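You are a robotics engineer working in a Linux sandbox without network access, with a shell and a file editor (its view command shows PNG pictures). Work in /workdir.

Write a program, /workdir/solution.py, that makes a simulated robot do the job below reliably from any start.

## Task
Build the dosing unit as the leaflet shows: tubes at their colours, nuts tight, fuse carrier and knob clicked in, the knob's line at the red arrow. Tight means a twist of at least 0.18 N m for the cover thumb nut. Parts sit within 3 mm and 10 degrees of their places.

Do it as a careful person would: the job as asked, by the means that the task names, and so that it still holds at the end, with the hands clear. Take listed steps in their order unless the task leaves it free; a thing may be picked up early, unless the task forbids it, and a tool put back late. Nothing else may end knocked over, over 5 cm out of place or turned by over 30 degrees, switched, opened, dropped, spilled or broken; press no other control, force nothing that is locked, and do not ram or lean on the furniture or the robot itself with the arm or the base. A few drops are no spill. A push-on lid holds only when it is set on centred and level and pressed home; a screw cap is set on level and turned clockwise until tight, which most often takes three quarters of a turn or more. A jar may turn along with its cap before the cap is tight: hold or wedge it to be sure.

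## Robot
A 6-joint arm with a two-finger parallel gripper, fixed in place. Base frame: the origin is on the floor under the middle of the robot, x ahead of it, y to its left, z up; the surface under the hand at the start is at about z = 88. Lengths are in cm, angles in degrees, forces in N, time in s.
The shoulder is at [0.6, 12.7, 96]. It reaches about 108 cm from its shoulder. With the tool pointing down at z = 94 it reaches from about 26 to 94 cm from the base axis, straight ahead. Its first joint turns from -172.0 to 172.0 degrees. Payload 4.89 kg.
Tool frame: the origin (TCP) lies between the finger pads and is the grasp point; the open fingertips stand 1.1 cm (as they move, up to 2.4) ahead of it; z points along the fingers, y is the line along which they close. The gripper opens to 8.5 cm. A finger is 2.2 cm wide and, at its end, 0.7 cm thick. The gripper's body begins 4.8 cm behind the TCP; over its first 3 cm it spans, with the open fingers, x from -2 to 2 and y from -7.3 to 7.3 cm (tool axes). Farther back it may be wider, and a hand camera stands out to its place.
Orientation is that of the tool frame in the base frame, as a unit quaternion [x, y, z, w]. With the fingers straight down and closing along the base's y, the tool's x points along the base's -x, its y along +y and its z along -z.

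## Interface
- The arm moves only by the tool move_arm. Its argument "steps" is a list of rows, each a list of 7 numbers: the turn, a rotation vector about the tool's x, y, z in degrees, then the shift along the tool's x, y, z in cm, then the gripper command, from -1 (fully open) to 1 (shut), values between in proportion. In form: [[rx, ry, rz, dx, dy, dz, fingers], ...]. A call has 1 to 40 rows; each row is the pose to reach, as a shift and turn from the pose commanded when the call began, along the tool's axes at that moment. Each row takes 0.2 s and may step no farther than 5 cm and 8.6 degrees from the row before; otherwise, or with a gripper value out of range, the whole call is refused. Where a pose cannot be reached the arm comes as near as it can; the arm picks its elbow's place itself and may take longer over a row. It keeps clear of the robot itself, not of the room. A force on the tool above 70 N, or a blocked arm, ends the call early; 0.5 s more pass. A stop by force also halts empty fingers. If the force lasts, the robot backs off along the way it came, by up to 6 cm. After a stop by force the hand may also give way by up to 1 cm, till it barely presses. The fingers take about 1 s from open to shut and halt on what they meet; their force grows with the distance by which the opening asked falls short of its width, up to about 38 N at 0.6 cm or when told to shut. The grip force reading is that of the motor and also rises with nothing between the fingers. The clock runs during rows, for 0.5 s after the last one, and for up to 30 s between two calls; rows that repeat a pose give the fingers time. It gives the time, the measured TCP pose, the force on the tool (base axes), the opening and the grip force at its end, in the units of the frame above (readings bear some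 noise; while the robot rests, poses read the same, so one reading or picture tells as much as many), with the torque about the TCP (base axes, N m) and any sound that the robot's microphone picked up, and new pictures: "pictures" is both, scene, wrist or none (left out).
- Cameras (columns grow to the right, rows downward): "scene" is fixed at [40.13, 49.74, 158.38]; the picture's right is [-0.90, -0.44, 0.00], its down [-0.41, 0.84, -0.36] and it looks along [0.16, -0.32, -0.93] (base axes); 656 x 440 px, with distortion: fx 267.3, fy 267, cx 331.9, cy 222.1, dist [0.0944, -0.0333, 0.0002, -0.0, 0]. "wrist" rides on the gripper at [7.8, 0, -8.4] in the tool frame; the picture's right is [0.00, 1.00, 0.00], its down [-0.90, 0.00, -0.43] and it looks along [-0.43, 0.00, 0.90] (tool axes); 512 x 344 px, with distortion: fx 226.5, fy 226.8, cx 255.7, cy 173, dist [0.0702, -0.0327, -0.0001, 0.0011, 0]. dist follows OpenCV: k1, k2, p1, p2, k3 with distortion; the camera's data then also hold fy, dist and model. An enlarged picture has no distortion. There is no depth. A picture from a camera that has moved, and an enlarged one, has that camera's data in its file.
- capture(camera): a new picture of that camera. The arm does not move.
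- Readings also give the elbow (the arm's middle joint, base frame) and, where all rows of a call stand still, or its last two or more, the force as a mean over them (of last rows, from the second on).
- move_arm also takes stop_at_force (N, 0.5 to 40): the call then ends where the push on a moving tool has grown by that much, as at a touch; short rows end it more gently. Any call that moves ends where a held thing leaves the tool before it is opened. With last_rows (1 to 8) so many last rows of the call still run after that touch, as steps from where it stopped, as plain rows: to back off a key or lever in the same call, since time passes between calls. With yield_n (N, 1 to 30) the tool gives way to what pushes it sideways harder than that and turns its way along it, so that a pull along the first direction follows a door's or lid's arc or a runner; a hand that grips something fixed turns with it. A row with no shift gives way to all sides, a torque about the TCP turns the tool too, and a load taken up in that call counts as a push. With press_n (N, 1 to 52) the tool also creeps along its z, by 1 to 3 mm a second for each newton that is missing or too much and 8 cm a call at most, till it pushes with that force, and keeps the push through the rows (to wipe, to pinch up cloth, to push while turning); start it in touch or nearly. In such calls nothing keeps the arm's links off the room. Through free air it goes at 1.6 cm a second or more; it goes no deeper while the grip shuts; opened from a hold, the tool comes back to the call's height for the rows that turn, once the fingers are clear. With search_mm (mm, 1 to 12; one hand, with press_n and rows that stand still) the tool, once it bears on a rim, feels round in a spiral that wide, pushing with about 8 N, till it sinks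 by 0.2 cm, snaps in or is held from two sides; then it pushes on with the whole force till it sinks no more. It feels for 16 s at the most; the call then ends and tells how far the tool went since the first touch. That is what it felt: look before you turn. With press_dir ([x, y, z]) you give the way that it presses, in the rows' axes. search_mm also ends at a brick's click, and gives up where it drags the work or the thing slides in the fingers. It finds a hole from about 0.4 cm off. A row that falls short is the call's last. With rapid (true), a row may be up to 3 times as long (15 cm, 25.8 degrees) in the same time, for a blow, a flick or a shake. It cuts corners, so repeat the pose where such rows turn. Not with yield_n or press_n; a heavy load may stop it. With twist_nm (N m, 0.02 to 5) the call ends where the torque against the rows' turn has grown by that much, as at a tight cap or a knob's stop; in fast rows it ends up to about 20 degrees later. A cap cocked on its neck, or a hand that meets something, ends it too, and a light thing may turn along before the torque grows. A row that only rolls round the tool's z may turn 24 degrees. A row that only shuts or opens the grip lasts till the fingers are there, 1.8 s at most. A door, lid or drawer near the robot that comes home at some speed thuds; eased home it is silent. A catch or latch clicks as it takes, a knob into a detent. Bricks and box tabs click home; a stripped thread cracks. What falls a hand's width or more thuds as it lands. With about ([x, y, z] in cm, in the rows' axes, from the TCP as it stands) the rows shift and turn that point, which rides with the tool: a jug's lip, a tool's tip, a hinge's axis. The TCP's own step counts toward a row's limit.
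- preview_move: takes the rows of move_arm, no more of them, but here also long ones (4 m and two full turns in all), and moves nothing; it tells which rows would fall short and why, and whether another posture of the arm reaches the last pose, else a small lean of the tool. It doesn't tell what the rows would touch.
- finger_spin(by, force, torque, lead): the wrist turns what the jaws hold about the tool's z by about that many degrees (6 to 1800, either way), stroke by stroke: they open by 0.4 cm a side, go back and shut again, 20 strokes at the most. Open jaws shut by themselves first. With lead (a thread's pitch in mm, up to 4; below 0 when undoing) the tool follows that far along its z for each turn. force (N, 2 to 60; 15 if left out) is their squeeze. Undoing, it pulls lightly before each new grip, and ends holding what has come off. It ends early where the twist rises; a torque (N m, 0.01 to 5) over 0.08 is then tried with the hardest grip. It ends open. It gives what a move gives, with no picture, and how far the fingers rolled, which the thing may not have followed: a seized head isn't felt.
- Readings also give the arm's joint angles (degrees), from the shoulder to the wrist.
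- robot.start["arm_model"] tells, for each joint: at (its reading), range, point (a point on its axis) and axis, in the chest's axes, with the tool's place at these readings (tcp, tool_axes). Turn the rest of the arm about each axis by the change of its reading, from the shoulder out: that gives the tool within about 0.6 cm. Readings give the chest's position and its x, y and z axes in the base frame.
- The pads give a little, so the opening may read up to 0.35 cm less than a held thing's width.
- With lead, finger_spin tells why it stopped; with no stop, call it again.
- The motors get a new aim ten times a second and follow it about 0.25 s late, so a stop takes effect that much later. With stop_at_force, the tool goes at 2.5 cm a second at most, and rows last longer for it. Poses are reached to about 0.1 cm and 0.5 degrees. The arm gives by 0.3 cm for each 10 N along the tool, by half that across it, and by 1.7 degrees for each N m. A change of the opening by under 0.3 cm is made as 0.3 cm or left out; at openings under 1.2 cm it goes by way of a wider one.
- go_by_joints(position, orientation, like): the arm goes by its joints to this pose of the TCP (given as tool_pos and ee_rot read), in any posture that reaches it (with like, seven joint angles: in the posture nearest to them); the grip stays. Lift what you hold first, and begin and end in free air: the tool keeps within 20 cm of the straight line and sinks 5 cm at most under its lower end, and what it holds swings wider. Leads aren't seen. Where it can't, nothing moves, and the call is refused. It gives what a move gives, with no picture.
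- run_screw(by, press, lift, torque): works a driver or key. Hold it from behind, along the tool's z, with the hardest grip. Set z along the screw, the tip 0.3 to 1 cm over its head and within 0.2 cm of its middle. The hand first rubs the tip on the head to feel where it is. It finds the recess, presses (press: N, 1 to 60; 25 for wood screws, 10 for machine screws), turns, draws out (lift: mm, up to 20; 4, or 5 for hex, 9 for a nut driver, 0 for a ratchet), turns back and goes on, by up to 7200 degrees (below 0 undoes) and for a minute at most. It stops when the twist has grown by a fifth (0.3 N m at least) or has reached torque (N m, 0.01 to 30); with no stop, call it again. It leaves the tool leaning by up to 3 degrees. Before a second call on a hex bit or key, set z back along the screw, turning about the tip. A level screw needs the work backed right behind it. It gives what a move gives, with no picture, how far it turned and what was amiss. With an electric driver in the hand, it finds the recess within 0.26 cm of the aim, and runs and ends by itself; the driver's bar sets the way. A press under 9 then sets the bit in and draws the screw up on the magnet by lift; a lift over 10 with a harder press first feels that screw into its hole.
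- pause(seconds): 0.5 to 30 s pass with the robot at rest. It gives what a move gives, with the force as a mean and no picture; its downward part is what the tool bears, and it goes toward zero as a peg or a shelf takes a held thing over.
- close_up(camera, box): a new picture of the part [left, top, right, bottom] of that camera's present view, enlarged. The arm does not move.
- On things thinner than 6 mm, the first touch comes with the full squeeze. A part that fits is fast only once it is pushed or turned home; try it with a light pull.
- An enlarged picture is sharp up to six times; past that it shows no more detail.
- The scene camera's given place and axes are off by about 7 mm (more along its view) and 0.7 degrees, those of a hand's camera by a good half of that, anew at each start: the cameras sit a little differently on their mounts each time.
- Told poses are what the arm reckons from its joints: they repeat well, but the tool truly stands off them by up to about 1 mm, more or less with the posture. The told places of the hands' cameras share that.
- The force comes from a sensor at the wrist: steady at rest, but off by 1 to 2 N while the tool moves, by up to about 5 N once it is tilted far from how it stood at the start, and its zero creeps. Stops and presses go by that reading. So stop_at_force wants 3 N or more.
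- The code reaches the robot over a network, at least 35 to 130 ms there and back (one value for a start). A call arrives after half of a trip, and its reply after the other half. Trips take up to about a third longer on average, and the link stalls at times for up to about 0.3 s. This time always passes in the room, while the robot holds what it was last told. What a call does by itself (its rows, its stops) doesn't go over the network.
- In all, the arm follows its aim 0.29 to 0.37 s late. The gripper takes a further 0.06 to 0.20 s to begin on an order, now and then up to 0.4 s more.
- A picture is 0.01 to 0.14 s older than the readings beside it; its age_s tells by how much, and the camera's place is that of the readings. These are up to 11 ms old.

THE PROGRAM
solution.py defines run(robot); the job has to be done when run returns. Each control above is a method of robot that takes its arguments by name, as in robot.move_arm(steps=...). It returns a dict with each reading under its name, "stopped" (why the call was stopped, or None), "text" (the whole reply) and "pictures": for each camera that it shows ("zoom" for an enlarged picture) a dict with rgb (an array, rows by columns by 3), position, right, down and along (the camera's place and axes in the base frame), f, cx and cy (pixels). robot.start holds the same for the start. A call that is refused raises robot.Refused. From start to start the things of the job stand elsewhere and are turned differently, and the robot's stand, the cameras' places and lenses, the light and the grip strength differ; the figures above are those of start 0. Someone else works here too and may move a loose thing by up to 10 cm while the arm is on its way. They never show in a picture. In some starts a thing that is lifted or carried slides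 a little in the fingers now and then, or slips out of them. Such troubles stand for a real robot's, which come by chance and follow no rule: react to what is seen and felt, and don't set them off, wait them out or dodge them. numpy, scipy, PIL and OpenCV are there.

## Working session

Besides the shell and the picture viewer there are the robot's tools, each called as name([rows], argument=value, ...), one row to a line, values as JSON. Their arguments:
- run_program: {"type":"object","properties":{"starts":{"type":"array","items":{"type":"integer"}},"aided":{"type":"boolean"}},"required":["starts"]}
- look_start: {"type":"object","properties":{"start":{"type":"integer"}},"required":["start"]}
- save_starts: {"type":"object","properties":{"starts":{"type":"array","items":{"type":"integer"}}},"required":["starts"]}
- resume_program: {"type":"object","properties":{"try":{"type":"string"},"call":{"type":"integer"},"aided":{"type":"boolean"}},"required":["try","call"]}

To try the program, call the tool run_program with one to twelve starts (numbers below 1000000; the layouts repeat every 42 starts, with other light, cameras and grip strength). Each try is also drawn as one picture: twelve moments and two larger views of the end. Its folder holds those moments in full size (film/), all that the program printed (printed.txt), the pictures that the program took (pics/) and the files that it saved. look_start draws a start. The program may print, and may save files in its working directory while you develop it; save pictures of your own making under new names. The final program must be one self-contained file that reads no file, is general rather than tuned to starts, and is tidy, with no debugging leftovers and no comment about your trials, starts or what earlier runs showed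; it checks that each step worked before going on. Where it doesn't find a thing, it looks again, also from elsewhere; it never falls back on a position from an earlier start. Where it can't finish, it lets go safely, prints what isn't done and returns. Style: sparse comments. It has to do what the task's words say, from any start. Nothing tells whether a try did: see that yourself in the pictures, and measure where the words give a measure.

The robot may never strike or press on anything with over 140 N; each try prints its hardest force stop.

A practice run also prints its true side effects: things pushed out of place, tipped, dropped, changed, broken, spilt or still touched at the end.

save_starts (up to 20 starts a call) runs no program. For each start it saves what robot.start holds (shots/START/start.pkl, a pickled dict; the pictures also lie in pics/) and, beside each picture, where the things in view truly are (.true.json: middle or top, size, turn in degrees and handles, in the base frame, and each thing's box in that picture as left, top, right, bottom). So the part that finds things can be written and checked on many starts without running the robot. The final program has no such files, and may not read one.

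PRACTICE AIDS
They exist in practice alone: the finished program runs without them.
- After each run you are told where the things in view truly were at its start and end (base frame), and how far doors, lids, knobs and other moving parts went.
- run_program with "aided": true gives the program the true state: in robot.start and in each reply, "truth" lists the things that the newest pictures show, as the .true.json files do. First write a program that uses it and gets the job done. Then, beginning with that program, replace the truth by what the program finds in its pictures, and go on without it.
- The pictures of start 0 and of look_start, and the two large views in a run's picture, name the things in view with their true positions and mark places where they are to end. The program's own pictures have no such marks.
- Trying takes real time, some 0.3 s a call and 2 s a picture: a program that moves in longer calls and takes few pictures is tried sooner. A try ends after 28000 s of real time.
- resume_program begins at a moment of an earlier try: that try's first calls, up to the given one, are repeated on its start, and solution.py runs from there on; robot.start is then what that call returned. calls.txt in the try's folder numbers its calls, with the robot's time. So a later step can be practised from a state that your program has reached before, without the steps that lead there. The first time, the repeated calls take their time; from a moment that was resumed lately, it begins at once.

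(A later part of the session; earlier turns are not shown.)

```bash
cd /workdir && ls && wc -l src/*.py && cat src/g_job.py
```

```text
__pycache__
build.py
dev.py
ed.py
ev.py
exlib.py
hooks.py
load.py
log.txt
lowlog.py
mont.py
nutlog.py
pics
pr.sh
runs
seg.sh
shots
showlog.py
solution.py
src
start0
tmp
  257 src/a_geom.py
  155 src/b_models.py
  244 src/c_vision.py
  110 src/d_arm.py
  148 src/e_bench.py
  261 src/f_plan.py
  457 src/g_job.py
 1632 total
# ---------------------------------------------------------------- the job

SURFACE, LIKELY, ATTEMPTS = 88.0, 0.55, 18
NUT_OPENING, PITCH, TIGHT = 3.4, 0.1, 0.23
STATIONS = [(7, -14), (7, 12), (7, 36), (-12, 32), (-28, 30), (-28, 0), (-28, -30), (-12, -32), (7, -38)]
VIEWPOINTS = [((-3, 5, 11), -70, 25), ((-2, 0, 10), 0, -15), ((-3, -5, 11), 70, 25), ((-1, 0, 11), 0, 20)]

# From how far above and in front a part comes down, how proud it may then stand, and the turns at which it fits.
Fitting = collections.namedtuple('Fitting', 'rise front proud turns')
FITTINGS = {'rotor': Fitting(3.8, 0, 0.3, (0, 180)), 'roller': Fitting(2.4, 0, 0.35, AROUND),
            'tube': Fitting(2.8, 0.1, 0.3, [0]), 'cover': Fitting(2.2, 0, 0.3, [0]),
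            'nut': Fitting(1.9, 0, 0.8, range(0, 360, 20)), 'knob': Fitting(2.0, 0, 0.8, [0]),
            'fuse': Fitting(1.9, 0, 0.95, AROUND)}


class Mishap(Exception):
    """An attempt went wrong, and another may work."""


class Stuck(Exception):
    """A step can't be done."""


class Job:
    def __init__(self, robot):
        self.arm, self.finder = Arm(robot), None
        self.loose, self.fitted = [], []
        self.failed, self.vacant, self.dragged = [], [], []
        self.held = None
        self.last_seen = np.zeros(3)

    # ------------------------------------------------------------ looking

    def find_unit(self):
        """Returns the unit's rough pose and a view of all of it."""
        arm, height = self.arm, SURFACE - TABLE
        for aside in (0, -35, 35, 0):
            score, guess = max((spot_unit(view, height) for view in (arm.overview(), arm.look())), key=lambda f: f[0])
            if score > 0.5:
                arm.move(guess @ down((-7, 0, 15), 0), rest=1)
                view = arm.look()
                guess = spot_unit(view, height)[1]
                guesses = [guess @ turn('z', yaw) @ shift(z=z) for yaw, z in grid(span(3, 1), span(1, 0.5))]
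                for _, guess in scan(UNIT, guesses, view, 1.5, 0.25)[:1]:
                    guess = fit(UNIT, guess, view, [1, 1, 1, 0.5, 0.5, 2], 0.6)
                if view.support(UNIT, guess) > 0.35:
                    return guess, view
            arm.move(down((55, aside, SURFACE + 35), 0), rest=1)
        raise Stuck('the unit is not in sight')

    def study_unit(self):
        """Takes the unit's frame for all later poses, and returns the labels' colours and the arrow's heading."""
        arm, (guess, view) = self.arm, self.find_unit()
        white = np.median(view.colours(apply(guess, BARE_CASE)), (0, 1))
        labels = [view.colours(apply(guess @ shift(y=y), LABEL_FACE)) / white for y in PUMPS]
        guess, views = shift(*guess[:3, 3]) @ turn('z', heading(guess[:, 0])), []
        for viewpoint in VIEWPOINTS:
            arm.move(guess @ down(*viewpoint), rest=2)
            views += [arm.look(apply(guess, (-4, y, 0)), 7) for y in (-6, 6)]
        self.finder, (arm.origin, arm.mount) = Finder(white), fit_mount(guess, views)
        knob, dial = np.array([*KNOB_AT, 0]), arc(0, 0, 0, 1.85, 0.03)[:, :3]
        redness = self.look(knob, 3).colours(knob + dial)[0] / white @ [1, -1, 0]
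        return label_colours(labels), heading(dial[redness > 0.5 * redness.max()].sum(0))

    def look(self, point, radius):
        near = [part.model for part in self.fitted if norm(part.at - point) < 9]
        return self.arm.look(point, radius, [(UNIT, np.eye(4)), *near])

    def known(self, kind):
        """The loose parts of this kind, or else the likeliest of the doubtful ones."""
        parts = sorted((part for part in self.loose if part.kind is kind), key=lambda part: -part.support)
        return [part for part in parts if part.sure] or parts[:1]

    def missing(self, kind):
        return sum(part.kind is kind and part.sure for part in self.loose + self.fitted) < kind.count

    def inspect(self, kind, lead, astray=False, guesses=()):
        """Takes a close look at a lead and notes the part, if it is there."""
        view = self.look(lead, 9.5 if kind.solids is TUBE and astray else kind.zoom)
        part = self.finder.examine(kind, view, lead, astray)
        if astray and part.support < 0.87:
            relief = self.relief(*(other for other in self.loose if other.kind is kind and other.covers(lead)))
            other = self.finder.examine_anyhow(kind, view, lead, relief, guesses)
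            part = other if other.support > part.support + (0.02 if kind.flat else 0.08) else part
        part.support -= 0.04 * sum(norm(place - part.at) < 1.5 for place in self.vacant)
        fitted = any(other.kind is kind and norm(other.at - part.at) < 1.55 for other in self.fitted)
        if fitted or part.support < LIKELY:
            return None
        part.astray = astray
        same = [other for other in self.loose if other.kind is kind and part.covers(other.at)]
        part = max([part] + same, key=lambda other: other.support)
        self.loose = [other for other in self.loose if other not in same] + [part]
        return part

    def glance(self, astray=None):
        """Notes the missing parts that show from here. The kind `astray` is sought in any place and pose."""
        view, relief = self.arm.look(blockers=[(UNIT, np.eye(4))]), self.relief(*self.loose)
        for kind in filter(self.missing, KINDS.values()):
            alike = [part for part in self.loose + self.fitted if part.kind is kind and part.sure]
            for pixel in self.finder.leads(kind, view, alike, kind is astray):
                lead = relief.behind(view, pixel, kind.middle[2])
                if kind.grey and any(part.sure and part.covers(lead) and (part.kind is kind or not part.kind.flat)
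                                     for part in self.loose + alike):
                    continue
                on_bench = -33 < lead[0] < (21 if lead[1] > -5 else 30) and abs(lead[1]) < 58
                if self.missing(kind) and on_bench and view.sees(lead[None])[0] and (kind is astray or lead[2] < -1):
                    self.inspect(kind, lead, kind is astray)

    def confirm(self, part):
        """Looks at a doubtful part again, from close by and as nearly along its axis as can be."""
        relief = self.relief()
        poses = np.array([down(part.at + (0, 0, z), yaw, lean) for z, yaw, lean in grid((7, 10), AROUND, (0, 20))])
        end_on = np.abs(unit(apply_each(poses, np.array([LENS]))[:, 0] - part.at) @ part.pose[:3, 2])
        costs = relief.cost(poses, OPEN) + 5 * (relief.obscured(poses, part.at + (0, 0, 1)) - end_on)
        self.loose.remove(part)
        if np.isfinite(costs).any():
            self.travel(poses[costs.argmin()], OPEN)
            if self.inspect(part.kind, part.at, True, [part.pose]):
                return
        self.vacant.append(part.at)

    def survey(self, enough, astray=None):
        """Looks from over the place last seen and then from all over the bench, until it has seen enough."""
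        for yaw in (0, 90, -90) if astray else (0,):
            pose = down((*np.minimum(self.last_seen[:2], (15, 45)), 12), yaw)
            stations = [pose] + [down((*at, 12), yaw) @ shift(x=-LENS[0]) for at in STATIONS]
            stations += [down((0, y, 12), yaw) for y in (-10, 10) if astray]
            while stations and not enough():
                near = self.last_seen if astray else pose[:3, 3]
                pose = stations.pop(np.argmin([norm(station[:3, 3] - near) for station in stations]))
                while posture(pose, self.arm.shoulder)[0] < 1.5:
                    pose = shift(*unit(self.arm.shoulder - pose[:3, 3])[:2] / 2) @ pose
                with contextlib.suppress(Mishap):
                    self.travel(pose, OPEN)
                self.glance(astray)
            doubtful = [part for part in self.loose if part.kind is astray and not part.sure]
            for part in sorted(doubtful, key=lambda part: -part.support):
                if part in self.loose and not enough():
                    with contextlib.suppress(Mishap):
                        self.confirm(part)

    def unit_error(self, view, place):
        """How far the unit seems to stand off in this view, about this place."""
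        return fit(UNIT, np.eye(4), view, [0.1, 0.1, 0.01, 0.01, 0.01, 0.03], 0.15, place)

    def follow_unit(self):
        """Takes the unit's frame anew if the unit has been pushed."""
        self.travel(down((-7, 0, 15), 0), OPEN)
        view = self.arm.look(blockers=[part.model for part in self.fitted])
        for _, pose in scan(UNIT, [turn('z', yaw) for yaw in span(6, 1)], view, 3)[:1]:
            pose = fit(UNIT, pose, view, [0.5, 0.5, 0.01, 0.01, 0.01, 1])
            gain = view.support(UNIT, pose) - view.support(UNIT, np.eye(4))
            if gain > 0.15 and not within(pose, np.eye(4), 0.15, 0.5):
                self.arm.origin = self.arm.origin @ pose
                self.loose = [Part(part.kind, inv(pose) @ part.pose, part.support) for part in self.loose]

    # ------------------------------------------------------------ handling

    def relief(self, *without):
        parts = [part for part in self.loose + self.fitted if part.sure and part not in without]
        return Relief(parts, self.arm, self.failed)

    def move(self, *goals, **options):
        """A move that notices the loss of the part in the hand."""
        free = self.arm.move(*goals, **options)
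        if self.held and (self.arm.width < 0.25 or 'left the tool' in self.arm.reply['text']):
            self.held, self.last_seen = None, self.arm.pose[:3, 3]
            raise Mishap('it left the fingers')
        return free

    def travel(self, goal, width=None):
        """Goes up and across, then feels its way down."""
        load = fingers(self.arm.width)
        load = np.vstack([load, apply(self.held.pose, self.held.kind.sparse) if self.held else fingers(width)])
        path = self.relief().route(self.arm.pose, goal, load)
        free = self.move(*path, width=width, rest=1)
        if free and not within(path[-1], goal, 0.01, 0.1):
            free = self.move(goal, rest=1, stop_at_force=10)
        if not free:
            self.failed.append(goal)
            raise Mishap('the arm was stopped on its way')

    def choose(self, parts, seats):
        on_unit = [part for part in parts if part.at[2] > -1]
        return plan_move([(self.relief(part), part) for part in on_unit or parts], seats, self.arm.pose)

    def drag(self, part):
        """Draws a part that can't be gripped towards the open, with the shut fingertips on its top."""
        plan = plan_drag(self.relief(part), self.relief(), part, self.dragged) if part.sure else None
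        self.loose.remove(part)
        self.last_seen = part.at
        if plan is None:
            self.vacant.append(part.at)
            return
        pose, way = plan
        self.dragged.append(part.at + way)
        self.travel(shift(z=STANDOFF) @ pose, 0)
        self.arm.move(shift(z=-0.6) @ pose, step=0.2, stop_at_force=3)
        pressing = dict(press_n=5, press_dir=(-pose[2, :3]).tolist())
        self.arm.move(rest=4, **pressing)
        self.arm.move(shift(*way) @ self.arm.pose, step=0.2, stop_at_force=15, **pressing)

    def approach(self, kind, seats):
        """Goes over a part of this kind and returns a plan made from a fresh look at it."""
        parts = self.known(kind)
        if not parts:
            raise Stuck(f'no {kind.name} is in sight')
        for looks in range(5):
            plan = self.choose(parts, seats)
            if plan is NO_PLAN:
                self.drag(max(parts, key=lambda part: part.at[2]))
                raise Mishap('there was no room to take it')
            above = backed(plan.part.pose @ plan.grip, STANDOFF)
            if looks and within(self.arm.pose, above, 1.2, 22):
                return plan
            widest = min(plan.width + (5 if kind.flat else 3), OPEN)
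            self.travel(above, self.relief().opening(above, plan.opening, widest))
            if looks == 4:
                return plan
            self.loose.remove(plan.part)
            self.last_seen = plan.part.at
            parts = [self.inspect(kind, plan.part.at, plan.part.astray, [plan.part.pose])]
            if parts == [None]:
                self.vacant.append(plan.part.at)
                raise Mishap('it is no longer there')

    def grasp(self, plan):
        arm, pose = self.arm, plan.part.pose @ plan.grip
        self.failed.append(pose)
        arm.move(backed(pose, STANDOFF), width=plan.opening, rest=3, stop_at_force=10)
        if not arm.move(pose, stop_at_force=8) and not within(arm.pose, pose, 0.3, 5):
            raise Mishap('the fingers met something')
        arm.move(width=0, rest=2)
        self.loose.remove(plan.part)
        if abs(arm.width - plan.width) > 0.35:
            raise Mishap('the fingers did not close on it')
        self.failed.pop()
        kind = plan.part.kind
        self.held = Part(kind, inv(arm.pose) @ plan.part.pose)
        if plan.part.astray and not kind.flat:
            load = np.vstack([apply(plan.part.pose, kind.sparse), apply(pose, fingers(plan.width))])
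            pose = shift(*self.relief().sidestep(load)) @ pose
            self.move(shift(z=0.2) @ pose, stop_at_force=6)
        if not self.move(shift(z=STANDOFF) @ pose, step=1.5):
            raise Mishap('it did not come up')

    def release(self):
        arm, self.held = self.arm, None
        arm.move(width=min(arm.width + RELEASE_GAP, OPEN), rest=2)
        arm.move(backed(arm.pose, np.clip(12 - arm.pose[2, 3], 0, STANDOFF)), step=1.5)

    def measure_hold(self):
        """Sees how the part now lies between the pads, and returns the view."""
        arm, kind = self.arm, self.held.kind
        pads, expected = arm.pose @ shift(z=fingertip(arm.width) - 0.6), arm.pose @ self.held.pose
        view = self.look(apply(expected, (0, 0, 0.5)), kind.zoom)
        turned = [expected @ turn('z', a) for a in (span(8, 4) if kind.name in ('nut', 'knob') else [0])]
        swung = [pads @ turn('y', a) @ inv(pads) @ pose for a in span(36, 3 if kind.flat else 6) for pose in turned]
        guesses = distinct(scan(kind.solids, turned, view, 0.18, 0.06, pads[:3, :2].T), 1) or [expected]
        guesses += distinct(scan(kind.solids, swung, view, 1.2, 0.12, pads[:3, ::2].T), 1)
        poses = [fit(kind.solids, guess, view, [0.15, 0.03, 0.15, 0.5, 3, 3], frame=pads) for guess in guesses]
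        if abs((inv(arm.pose) @ poses[0])[2, 3] - self.held.pose[2, 3]) < 0.12 and not kind.flat:
            poses[0] = fit(kind.solids, guesses[0], view, [0.15, 0.03, 0.003, 0.5, 3, 3], frame=pads)
        poses += [pose @ tooth for pose in poses for tooth in kind.tooth_turns]
        supports = [view.support(kind.solids, pose) for pose in poses]
        best = np.argmax([supports[0] + (0.16 if kind.plain else 0.08), *supports[1:]])
        self.held = Part(kind, inv(arm.pose) @ poses[best], supports[best])
        view.blockers.append((kind.solids, poses[best]))
        return view

    def hover(self, goal):
        """Brings the part to a goal in free air and returns a view from there."""
        for _ in range(3):
            self.travel(goal @ inv(self.held.pose))
            view = self.measure_hold()
            if within(self.arm.pose @ self.held.pose, goal, 0.3, 4):
                break
        return view

    def lower(self, goal, rise, force, front=0.0):
        """Lowers the part until it bears, and tells how far above the goal that is."""
        pose = goal @ inv(self.held.pose)
        self.move(shift(-front, 0, rise) @ pose)
        way = [(-front, 0, 0.55 * rise), (0, 0, 0.35 * rise), (0, 0, -0.2 - 0.035 * force)]
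        self.move(*(shift(*at) @ pose for at in way), step=0.3, stop_at_force=force)
        return self.arm.pose[2, 3] - pose[2, 3]

    def set_down(self, goal):
        """Puts the part down; a flat one that is stood aslant tips upright, and has to be found again."""
        part = Part(self.held.kind, goal)
        self.hover(shift(z=1.5) @ goal)
        self.lower(goal, 1.5, 4)
        self.release()
        part.astray, self.last_seen = True, part.at
        if not (part.kind.flat and 20 < tilt(goal) < 90):
            self.loose.append(part)

    def recover(self):
        """Frees the hand after a mishap; a part that it still holds is put on a free spot."""
        with contextlib.suppress(Mishap):
            if self.held:
                relief, part = self.relief(), Part(self.held.kind, self.arm.pose @ self.held.pose)
                goals = np.array([goal for rest in resting_ways(part) for goal in set_downs(relief, part, rest)])
                costs = relief.cost(shift(z=1) @ goals.reshape(-1, 4, 4) @ inv(self.held.pose), self.arm.width)
                if np.isfinite(costs).any():
                    return self.set_down(goals[costs.argmin()])
        if self.held:
            self.arm.move(shift(z=TABLE - self.arm.pose[2, 3]) @ self.arm.pose, step=0.5, stop_at_force=4)
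        self.release()

    # ------------------------------------------------------------ assembling

    def insert(self, seat, fitting):
        """Lowers the part on to its seat, and returns the seat as it was seen from close by."""
        for force in (6, 8, 10, 12):
            seen = self.unit_error(self.hover(shift(z=fitting.rise) @ seat), seat) @ seat
            if self.held.support < 0.4:
                raise Mishap('it lies badly in the fingers')
            if self.lower(seen, fitting.rise, force, fitting.front) < fitting.proud:
                return seen
            self.move(shift(z=fitting.rise) @ seat @ inv(self.held.pose), step=1)
        self.failed.append(seat @ inv(self.held.pose))
        raise Mishap('it did not go on')

    def tighten(self, seat):
        """Runs the nut down in long strokes until it resists and proves tight."""
        arm, self.held = self.arm, None
        for _ in range(20):
            arm.move(width=NUT_OPENING)
            arm.move(down(apply(seat, (0, 0, fingertip(2.5) + 0.5)), arm.yaw))
            arm.spin(-ROLL_LIMIT - arm.roll, NUT_OPENING)
            free = arm.spin(2 * ROLL_LIMIT, 0, lead=PITCH, twist_nm=0.08)
            if arm.width < 2:
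                raise Mishap('it came off the stud')
            if not free and self.nip_up():
                return self.release()
        raise Stuck('a nut did not come tight')

    def nip_up(self):
        """Turns the nut on in small steps while it resists, and tells whether the twist has twice read tight."""
        arm = self.arm
        arm.spin(min(-arm.roll, 0), NUT_OPENING)
        zero, twists = np.mean([arm.twist() for _ in range(4)]), [0]
        while len(twists) < (30 if max(twists) > 0.08 else 10):
            arm.spin(3, 0, step=2)
            twists.append(arm.reply['wrist_torque'][2] - zero)
            if 'crack' in arm.heard:
                raise Stuck('a thread is stripped')
            if sorted(twists)[-2] > TIGHT:
                return True
        return False

    def click(self, kind, seat):
        """Presses the part home, first as it is held and then with the shut fingertips."""
        arm = self.arm
        if 'snap' not in arm.heard:
            self.move(shift(z=-0.7) @ seat @ inv(self.held.pose), step=0.15, stop_at_force=18)
        self.release()
        for force in (30, 40):
            if 'snap' not in arm.heard:
                pose = down(apply(seat, (0, 0, kind.height + fingertip(0))), arm.yaw)
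                arm.move(shift(z=2.5) @ pose, width=0, rest=3)
                arm.move(shift(z=-1.5) @ pose, step=0.2, stop_at_force=force)
                if force == 40 and 'snap' not in arm.heard:
                    arm.move(rest=12, press_n=52)
                arm.move(shift(z=3) @ pose)
        if 'snap' not in arm.heard:
            raise Mishap('it did not click')

    def seated(self, kind, seat):
        """Looks at a part that was let go of on its seat, and notes it as fitted."""
        self.arm.move(width=OPEN)
        view = self.look(apply(seat, (0, 0, 1)), kind.zoom)
        turns = kind.looks if kind.name in ('nut', 'knob') else [0]
        spread = [0.1, 0.1, 0.2, 2, 2, 5] if kind.flat else [0.03, 0.03, 0.3, 1, 1, 5]
        guesses = distinct(scan(kind.solids, [seat @ turn('z', a) for a in turns], view, 1.8, 0.15, np.eye(3)[2:]), 1)
        poses = [fit(kind.solids, guess, view, spread) for guess in [seat] + guesses]
        pose = max(poses, key=lambda pose: view.support(kind.solids, pose))
        if view.support(kind.solids, pose) < 0.45:
            raise Mishap('it is not on its seat')
        view.blockers.append((kind.solids, pose))
        off = to_vector(inv(self.unit_error(view, seat) @ seat) @ pose)
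        twisted = abs(off[5]) > 9 and kind.name not in ('nut', 'roller', 'fuse')
        if twisted or norm(off[:3]) > 0.3 or norm(off[3:5]) > 6:
            raise Mishap('it sits askew')
        self.fitted.append(Part(kind, seat @ turn('z', off[5])))
        return self.fitted[-1].pose

    def attempt(self, kind, seat):
        """Returns the pose of the fitted part, or None if it was only put where it is easier to take."""
        fitting = FITTINGS[kind.name.split()[-1]]
        plan = self.approach(kind, [seat @ turn('z', a) for a in fitting.turns])
        self.grasp(plan)
        if not within(plan.goal, seat, 1, 360):
            return self.set_down(plan.goal)
        self.arm.heard, self.last_seen = '', seat[:3, 3]
        seen = self.insert(plan.goal, fitting)
        if kind.name in ('knob', 'fuse'):
            self.click(kind, seen)
        elif kind.name == 'nut':
            self.tighten(seen)
        else:
            self.release()
        return self.seated(kind, plan.goal)

    def install(self, name, seat):
        kind, self.failed = KINDS[name], []
        for astray in (None, kind):
            self.survey(lambda: any(part.sure for part in self.known(kind)), astray)
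        for _ in range(ATTEMPTS):
            try:
                pose = self.attempt(kind, seat)
                if pose is not None:
                    return pose
            except Mishap as mishap:
                print(f'{name}: {mishap}')
                self.recover()
                with contextlib.suppress(Mishap):
                    self.follow_unit()
            self.survey(lambda: not self.missing(kind), kind)
        raise Stuck(f'the {name} did not go on')

    def build(self):
        colours, arrow = self.study_unit()
        self.survey(lambda: not any(map(self.missing, KINDS.values())))
        rotors = [self.install('rotor', shift(0, y, 0.06)) for y in PUMPS]
        for rotor, x in itertools.product(rotors, (PIN, -PIN)):
            self.install('roller', shift(*apply(rotor, (x, 0, 0.35))))
        for colour, y in zip(colours, PUMPS):
            self.install(colour + ' tube', shift(0, y, 0.8))
        for y in PUMPS:
            self.install('cover', shift(0, y, 2.6))
        for y in PUMPS:
            self.install('nut', shift(STUD, y, 2.9))
        self.install('knob', shift(*KNOB_AT, 0.2) @ turn('z', arrow))
        self.install('fuse', shift(*FUSE_AT))

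    def leave(self):
        """Lets go of anything held and lifts the open hand clear."""
        if self.finder:
            self.recover()
            with contextlib.suppress(Mishap):
                self.travel(down((-18, 0, 14), 0), OPEN)

    def undone(self):
        left = {name: kind.count - sum(part.kind is kind for part in self.fitted) for name, kind in KINDS.items()}
        return ', '.join(f'{count} x {name}' for name, count in left.items() if count)


def run(robot):
    job = Job(robot)
    try:
        job.build()
        print('The dosing unit is built.')
    except (Stuck, robot.Refused) as reason:
        print(f'Not finished: {reason}. Not fitted: {job.undone()}.')
    job.leave()
```

```bash
cd /workdir && cat src/f_plan.py
```

```text
# ---------------------------------------------------------------- choosing grips and routes

APPROACH_GAP, RELEASE_GAP, TIGHT_GAP, STANDOFF = 1.0, 0.6, 0.35, 4.0
SPOTS = grid([-21, -3], [-32, -26, -12, 0, 12, 26, 32])
SLIGHT = (0, 10, -10, 20, -20, 30, -30)
STEEP = (*SLIGHT, 45, -45, 60, -60, 90, -90, 110, -110, 120, -120, 135, -135, 150, -150, 180)


class Relief:
    """Height maps of all that stands on the bench, for keeping the hand clear of it."""
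    CELL, CORNER, SHAPE = 0.15, np.array([-60, -80]), np.array([700, 1060])
    fixed = None

    def __init__(self, parts, arm, failed):
        if Relief.fixed is None:
            Relief.fixed = np.full(self.SHAPE, TABLE, np.float32)
            for solid in [BOARD, *EQUIPMENT, *bodies(UNIT)]:
                top = grid(*(np.arange(a + 0.03, b, 0.1) for a, b in zip(solid.lo[:2], solid.hi[:2])), [solid.hi[2]])
                self.stamp(Relief.fixed, top[solid.holds(top)])
        self.near, self.failed = Relief.fixed.copy(), failed
        self.shoulder, self.ahead = arm.shoulder, arm.origin[0, :2]
        for part in parts:
            self.stamp(self.near, apply(part.pose, part.kind.dense))
        small, medium, large = (cv2.getStructuringElement(cv2.MORPH_ELLIPSE, (n, n)) for n in (3, 5, 15))
        self.core = cv2.erode(self.near, small) - 0.1
        self.close, self.wide = cv2.dilate(self.near, medium), cv2.dilate(self.near, large)

    def cells(self, points):
        index = np.clip(np.int32((points[..., :2] - self.CORNER) / self.CELL), 0, self.SHAPE - 1)
        return index[..., 0], index[..., 1]

    def stamp(self, heights, points):
        np.maximum.at(heights, self.cells(points), points[:, 2])

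    def above(self, heights, points):
        return points[..., 2] - heights[self.cells(points)]

    def bears(self, points):
        """Whether a thing with these points is borne on all sides, and not sunk."""
        feet = points[self.above(self.wide, points) < 0.8] - points.mean(0)
        borne = (feet @ arc(0, 0, 0, 1, 0.5)[:, :3].T > -0.6).any(0).all()
        return borne and np.median(self.above(self.near, points)) > -0.3

    def behind(self, view, pixel, rise):
        """Where the line of sight through a pixel comes down to `rise` above the things under it."""
        ray = np.linspace(view.on_plane(pixel, 3 + rise), view.on_plane(pixel, TABLE + rise), 91)
        return ray[np.argmax(self.above(self.near, ray) < rise + 0.01)]

    def reachable(self, poses, slack=0.0):
        spare, roll, joints = posture(poses, self.shoulder)
        out = joints[..., 0, :2] - self.shoulder[:2]
        room = np.minimum(norm(joints - np.clip(joints, SHELF.lo, SHELF.hi)), self.above(self.wide, joints)).min(-1)
        sideways = np.abs((poses[..., :3, 2] * unit(joints[..., 1, :] - joints[..., 2, :])).sum(-1))
        outwards = (poses[..., :2, 2] * unit(out)).sum(-1)
        forwards = unit(joints[..., 2, :2] - self.shoulder[:2]) @ self.ahead
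        return np.min([spare - 1, (ROLL_LIMIT - np.abs(roll)) / 5, norm(out) - 27, room - 8,
                       8 - 10 * sideways, 6 + 10 * outwards, 4 + 20 * forwards], 0) > -slack

    def cost(self, poses, width, gap=0.0, caution=1.0, grazing=False):
        """How awkward these tool poses are for fingers that open by a gap; infinite where the arm can't take them."""
        lean, cost = 180 - tilt(poses), np.full(len(poses), np.inf)
        ok = (lean < 78) & (np.abs(poses[:, 2, 1]) < 0.75)
        ok[ok] = self.reachable(poses[ok]) & self.reachable(shift(z=STANDOFF) @ poses[ok])
        body = self.above(self.wide, apply_each(poses[ok], BODY)).min(1)
        ok[ok] = body > 0.5
        points = apply_each(poses[ok], np.vstack([fingers(width), fingers(min(width + gap, OPEN))]))
        cells = self.cells(points)
        core, near, close, wide = (points[..., 2] - top[cells] for top in (self.core, self.near, self.close, self.wide))
        room = (core if grazing else near).min(1)
        tight = 8 * np.maximum(0.3 - room, 0) + (close < 0).any(1)
        tight += (100 * (near < 0) + 6 * (close < 0) + 6 * (wide < 0)).mean(1)
        cost[ok] = (np.where(room > 0.1, caution * tight, np.inf) + np.maximum(2 - body[body > 0.5], 0)
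                    + lean[ok] / 30 + (lean[ok] / 45) ** 2 + 10 * np.abs(poses[ok, 2, 1]))
        for pose in self.failed:
            cost += 8 / (1 + (((poses - pose) * [2, 2, 2, 0.25]) ** 2).sum((1, 2)))
        return cost

    def opening(self, pose, least, most):
        """The widest opening in this range that leaves the fingers well clear."""
        clear = [width for width in np.linspace(least, most, 6)
                 if self.above(self.wide, apply(pose, fingers(width))).min() > 0.3]
        return max(clear, default=least)

    def blocked(self, points, way):
        """The share of a thing's points that run into others as it is shifted."""
        return np.clip(-self.above(self.near, points + np.linspace(way / 5, way, 5)[:, None]), 0, 1).mean()

    def sidestep(self, points):
        """The least level shift that brings these points out from under other things."""
        ways = grid(span(2, 0.25), span(2, 0.25), [0])
        return ways[np.argmin((self.above(self.near, points + ways[:, None]) < -0.5).sum(1) + norm(ways))]

    def obscured(self, poses, point):
        """Whether something stands between the hand's camera and a point."""
        rays = point + np.linspace(0.1, 1, 30)[:, None] * (apply_each(poses, np.array([LENS])) - point)
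        return (self.above(self.wide, rays) < 0).any(1)

    def crossing(self, start, goal, height, turns=0):
        """Close poses on a way across at this height that stays in reach and rolls the way that the wrist allows."""
        axis = np.cross(start[:3, 2], goal[:3, 2])
        tip = np.r_[0, 0, 0, unit(axis) * heading((start[:3, 2] @ goal[:3, 2], norm(axis)))]
        spin = heading((inv(from_vector(tip) @ start) @ goal)[:, 0]) + 360 * turns
        count = 3 * int(max(apart(start, goal)[0] / 4, (abs(spin) + norm(tip)) / 7.5)) + 4
        path = np.array([from_vector(t * tip) @ start @ turn('z', t * spin) for t in np.linspace(0, 1, count)])
        path[:, :3, 3] = np.linspace(*([*T[:2, 3], max(T[2, 3], height)] for T in (start, goal)), count)
        for _ in range(3):
            spare, roll, joints = posture(path, self.shoulder)
            out = joints[:, 0, :2] - self.shoulder[:2]
            path[:, :2, 3] += (np.minimum(spare - 0.8, 0) + np.maximum(27 - norm(out), 0))[:, None] * unit(out)
        wraps = np.round(np.diff(roll) / 360).sum()
        return self.crossing(start, goal, height, wraps) if wraps and not turns else path

    def route(self, start, goal, load, margin=1.5):
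        """The lowest clear way up, across and down."""
        def room(poses):
            return self.above(self.wide, apply_each(np.array(poses), np.vstack([BODY, load]))).min()

        lowest, ways = min(start[2, 3], goal[2, 3]), []
        for height in np.arange(lowest, max(lowest + 1, 15)):
            path = self.crossing(start, goal, height)
            if len(path) == 4 and room(path) > room([start, goal]) - 0.3:
                return [goal]
            ways.append((min(room(path), margin) - 3 * (not self.reachable(path, 1).all()), path))
            if ways[-1][0] >= margin:
                break
        path = max(ways, key=lambda way: way[0])[1]
        return [path[0], *path[::3]]


@functools.lru_cache
def grips(kind, hold, leans, grazing):
    """Sets of tool poses on a part, each with a cost that grows as the pads cover less of it."""
    line, found = grid([0], [0], np.linspace(-0.5, 0.5, 12) * hold.length), []
    stretch = 10 * max(hold.width + APPROACH_GAP - OPEN, 0)
    for lean in leans:
        asides = span(0.8, 0.1) if grazing else span(0.8 if lean else 0, 0.2)
        for aside, deep in itertools.product(asides, np.arange(0.1, 0.9, 0.15)):
            tips = down((0, 0, 0), 0, lean) @ shift(aside, 0, deep)
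            x, _, z = apply(inv(tips), line).T
            share = np.mean((np.abs(x) < 0.95) & (z < -0.05))
            if share > 0.45:
                x, y, z = apply_each(inv(hold.frames @ tips), kind.dense[::5]).T
                in_pads = (np.abs(x) < 1.15) & (z < 0.05) & (np.abs(np.abs(y) - hold.width / 2 - 0.75) < 0.6)
                poses = hold.frames[~(in_pads | (z < -3.5)).any(0)] @ tips @ shift(z=-fingertip(hold.width))
                found.append((7 * (1 - share) + 1.5 * abs(aside) + 0.3 * deep + stretch, poses))
    return [grip for grip in found if len(grip[1])]


Plan = collections.namedtuple('Plan', 'cost part grip width opening goal')
NO_PLAN = Plan(75, None, None, None, None, None)


def better_plan(best, extra, relief, part, hold, leans, grazing, goals, tool):
    """The cheapest way to take a part by this hold to one of the goals, if it beats the best so far."""
    goals, gap = np.array(goals), TIGHT_GAP if grazing else APPROACH_GAP
    opening = min(hold.width + gap, OPEN)
    for weakness, poses in grips(part.kind, hold, leans, grazing) if len(goals) and extra < best.cost else ():
        picks = part.pose @ poses
        costs = extra + weakness + relief.cost(picks, hold.width, gap, 1, grazing)
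        costs += 0.3 * (1 - picks[:, :3, 1] @ tool[:3, 1])
        costs += 2 * relief.obscured(shift(z=STANDOFF) @ picks, (part.pose @ hold.frames[0])[:3, 3])
        for k in np.argsort(costs)[:2]:
            if costs[k] < best.cost:
                places = goals @ poses[k]
                rolls = posture(np.array([picks[k], *places]), relief.shoulder)[1]
                askew = np.abs(places[:, 0, 1] * places[:, 1, 1])
                totals = costs[k] + relief.cost(places, hold.width, RELEASE_GAP, 0.3)
                totals += np.abs(rolls[1:] - rolls[0]) / 600 + 3 * askew * (part.kind.name == 'roller')
                if totals.min() < best.cost:
                    best = Plan(totals.min(), part, poses[k], hold.width, opening, goals[totals.argmin()])
    return best


# A way to put a part down: how far that is from done, its poses, and the lean at which it is next taken.
Rest = collections.namedtuple('Rest', 'cost poses lean')


def resting_ways(part):
    kind = part.kind
    if kind.flat:
        halfway = Rest(16, [kind.resting(turn('y', slope)) for slope in (45, 60)], 0)
    else:
        rolls = (0, 180) if kind.name == 'rotor' else np.arange(0, 360, 30) + 90 - heading(part.pose[2])
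        halfway = Rest(16, [kind.lying @ turn('z', roll) for roll in rolls], 45)
    on_its_head = kind.resting(turn('y', 8 * kind.flat) @ turn('x', 180))
    return [Rest(0, [kind.upright], 0), halfway, Rest(34, [on_its_head], 55)]


def set_downs(relief, part, rest):
    """Poses on the nearest other free, level spots of the bench, turned so that the hand can come at them again."""
    spots, free = np.c_[SPOTS, np.minimum(ground(SPOTS), MAT)], []
    yaws = AROUND if len(rest.poses) < 3 else AROUND[::2]
    rests = np.array([[turn('z', yaw) @ pose for pose in rest.poses] for yaw in yaws])
    tools = np.array([down((0, 0, 3.5), yaw, rest.lean) @ turn('z', roll) for yaw in yaws for roll in (0, 180)])
    for spot in sorted(spots, key=lambda spot: norm(spot - part.at) + abs(spot[1]) / 2):
        handy = np.isfinite(relief.cost(shift(*spot) @ tools, 2)).reshape(-1, 2).any(1)
        poses = shift(*spot) @ rests[handy].reshape(-1, 4, 4)
        cells = relief.cells(apply_each(poses, part.kind.sparse))
        level = ((relief.wide[cells] < spot[2] + 0.1) & (relief.near[cells] > spot[2] - 0.1)).all(1)
        if level.any() and norm(spot - part.at) > 3:
            free.append(poses[level])
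    return [pose for poses in free[:4] for pose in poses]


def pinches(part):
    """Level holds across a part just as it lies, whatever the pads then bear on."""
    for yaw in range(0, 180, 15):
        frame = inv(part.pose) @ shift(*part.at) @ turn('z', yaw)
        x, y, z = apply(inv(frame), part.kind.dense).T
        across = y[(np.abs(x) < 1.15) & (z > -0.4)]
        yield Hold((0, (across.min() + across.max()) / 2, -0.2), 0.6, np.ptp(across) + 0.06, (0, 180), frame=frame)


def detours(part):
    """Pairs of a way to put a part down and the holds to take it by."""
    ways = [(rest, part.kind.holds) for rest in resting_ways(part)]
    if not part.kind.flat and norm(SPOTS - part.at[:2]).min() > 3:
        ways.append((Rest(30, [part.kind.resting(shift(*-part.pose[:3, 3]) @ part.pose)], 0), pinches(part)))
    return ways


def plan_move(options, seats, tool):
    """A plan that takes one of the (relief, part) options to a seat, or else to where it is easier to take."""
    best = NO_PLAN
    for grazing, risk in ((False, 0), (True, 50)):
        for relief, part in options:
            leans = (0,) if part.kind.name == 'nut' else SLIGHT
            if tilt(part.pose) < 50:
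                best = better_plan(best, risk, relief, part, part.kind.holds[0], leans, grazing, seats, tool)
        for relief, part in options:
            for rest, holds in detours(part):
                detour = risk + 3 + rest.cost / 10 if grazing else (12 if part.astray else 6) + rest.cost
                goals = set_downs(relief, part, rest) if detour < best.cost else []
                for hold in holds if goals else ():
                    best = better_plan(best, detour, relief, part, hold, STEEP, grazing, goals, tool)
    return best


def plan_drag(relief, laden, part, tried):
    """Where the shut fingertips can press on a part, and the untried shift that frees it best; None if nowhere.

    `laden` is the relief with the part in it.
    """
    points = apply(part.pose, part.kind.dense[::9])

    def trouble(way):
        moved, best = Part(part.kind, shift(*way) @ part.pose), NO_PLAN
        for hold in part.kind.holds:
            best = better_plan(best, 0, relief, moved, hold, STEEP, False, [moved.pose], moved.pose)
        repeats = sum(norm(moved.at - place) < 2 for place in tried)
        outwards = way @ unit(part.at - relief.shoulder)
        return min(best.cost, 25) + 150 * relief.blocked(points, way) + 20 * repeats + outwards

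    way = min(arc(0, 0, 0, 2.5, 1.3)[:, :3], key=trouble)
    tops = points[laden.above(laden.wide, points) > -0.15]
    tips = [down((0, 0, 0.25), yaw, lean) @ shift(z=-fingertip(0))
            for yaw, lean in grid(range(0, 360, 30), span(30, 15))]
    poses = np.array([shift(*top) @ tip for top in tops[::len(tops) // 40 + 1] for tip in tips]).reshape(-1, 4, 4)
    costs = laden.cost(poses, 0) + np.minimum(relief.cost(shift(*way) @ poses, 0), 20)
    costs += 6 * norm((poses @ (0, 0, fingertip(0), 1))[:, :2] - points.mean(0)[:2]) / part.kind.size
    return (poses[costs.argmin()], way) if np.isfinite(costs).any() else None
```

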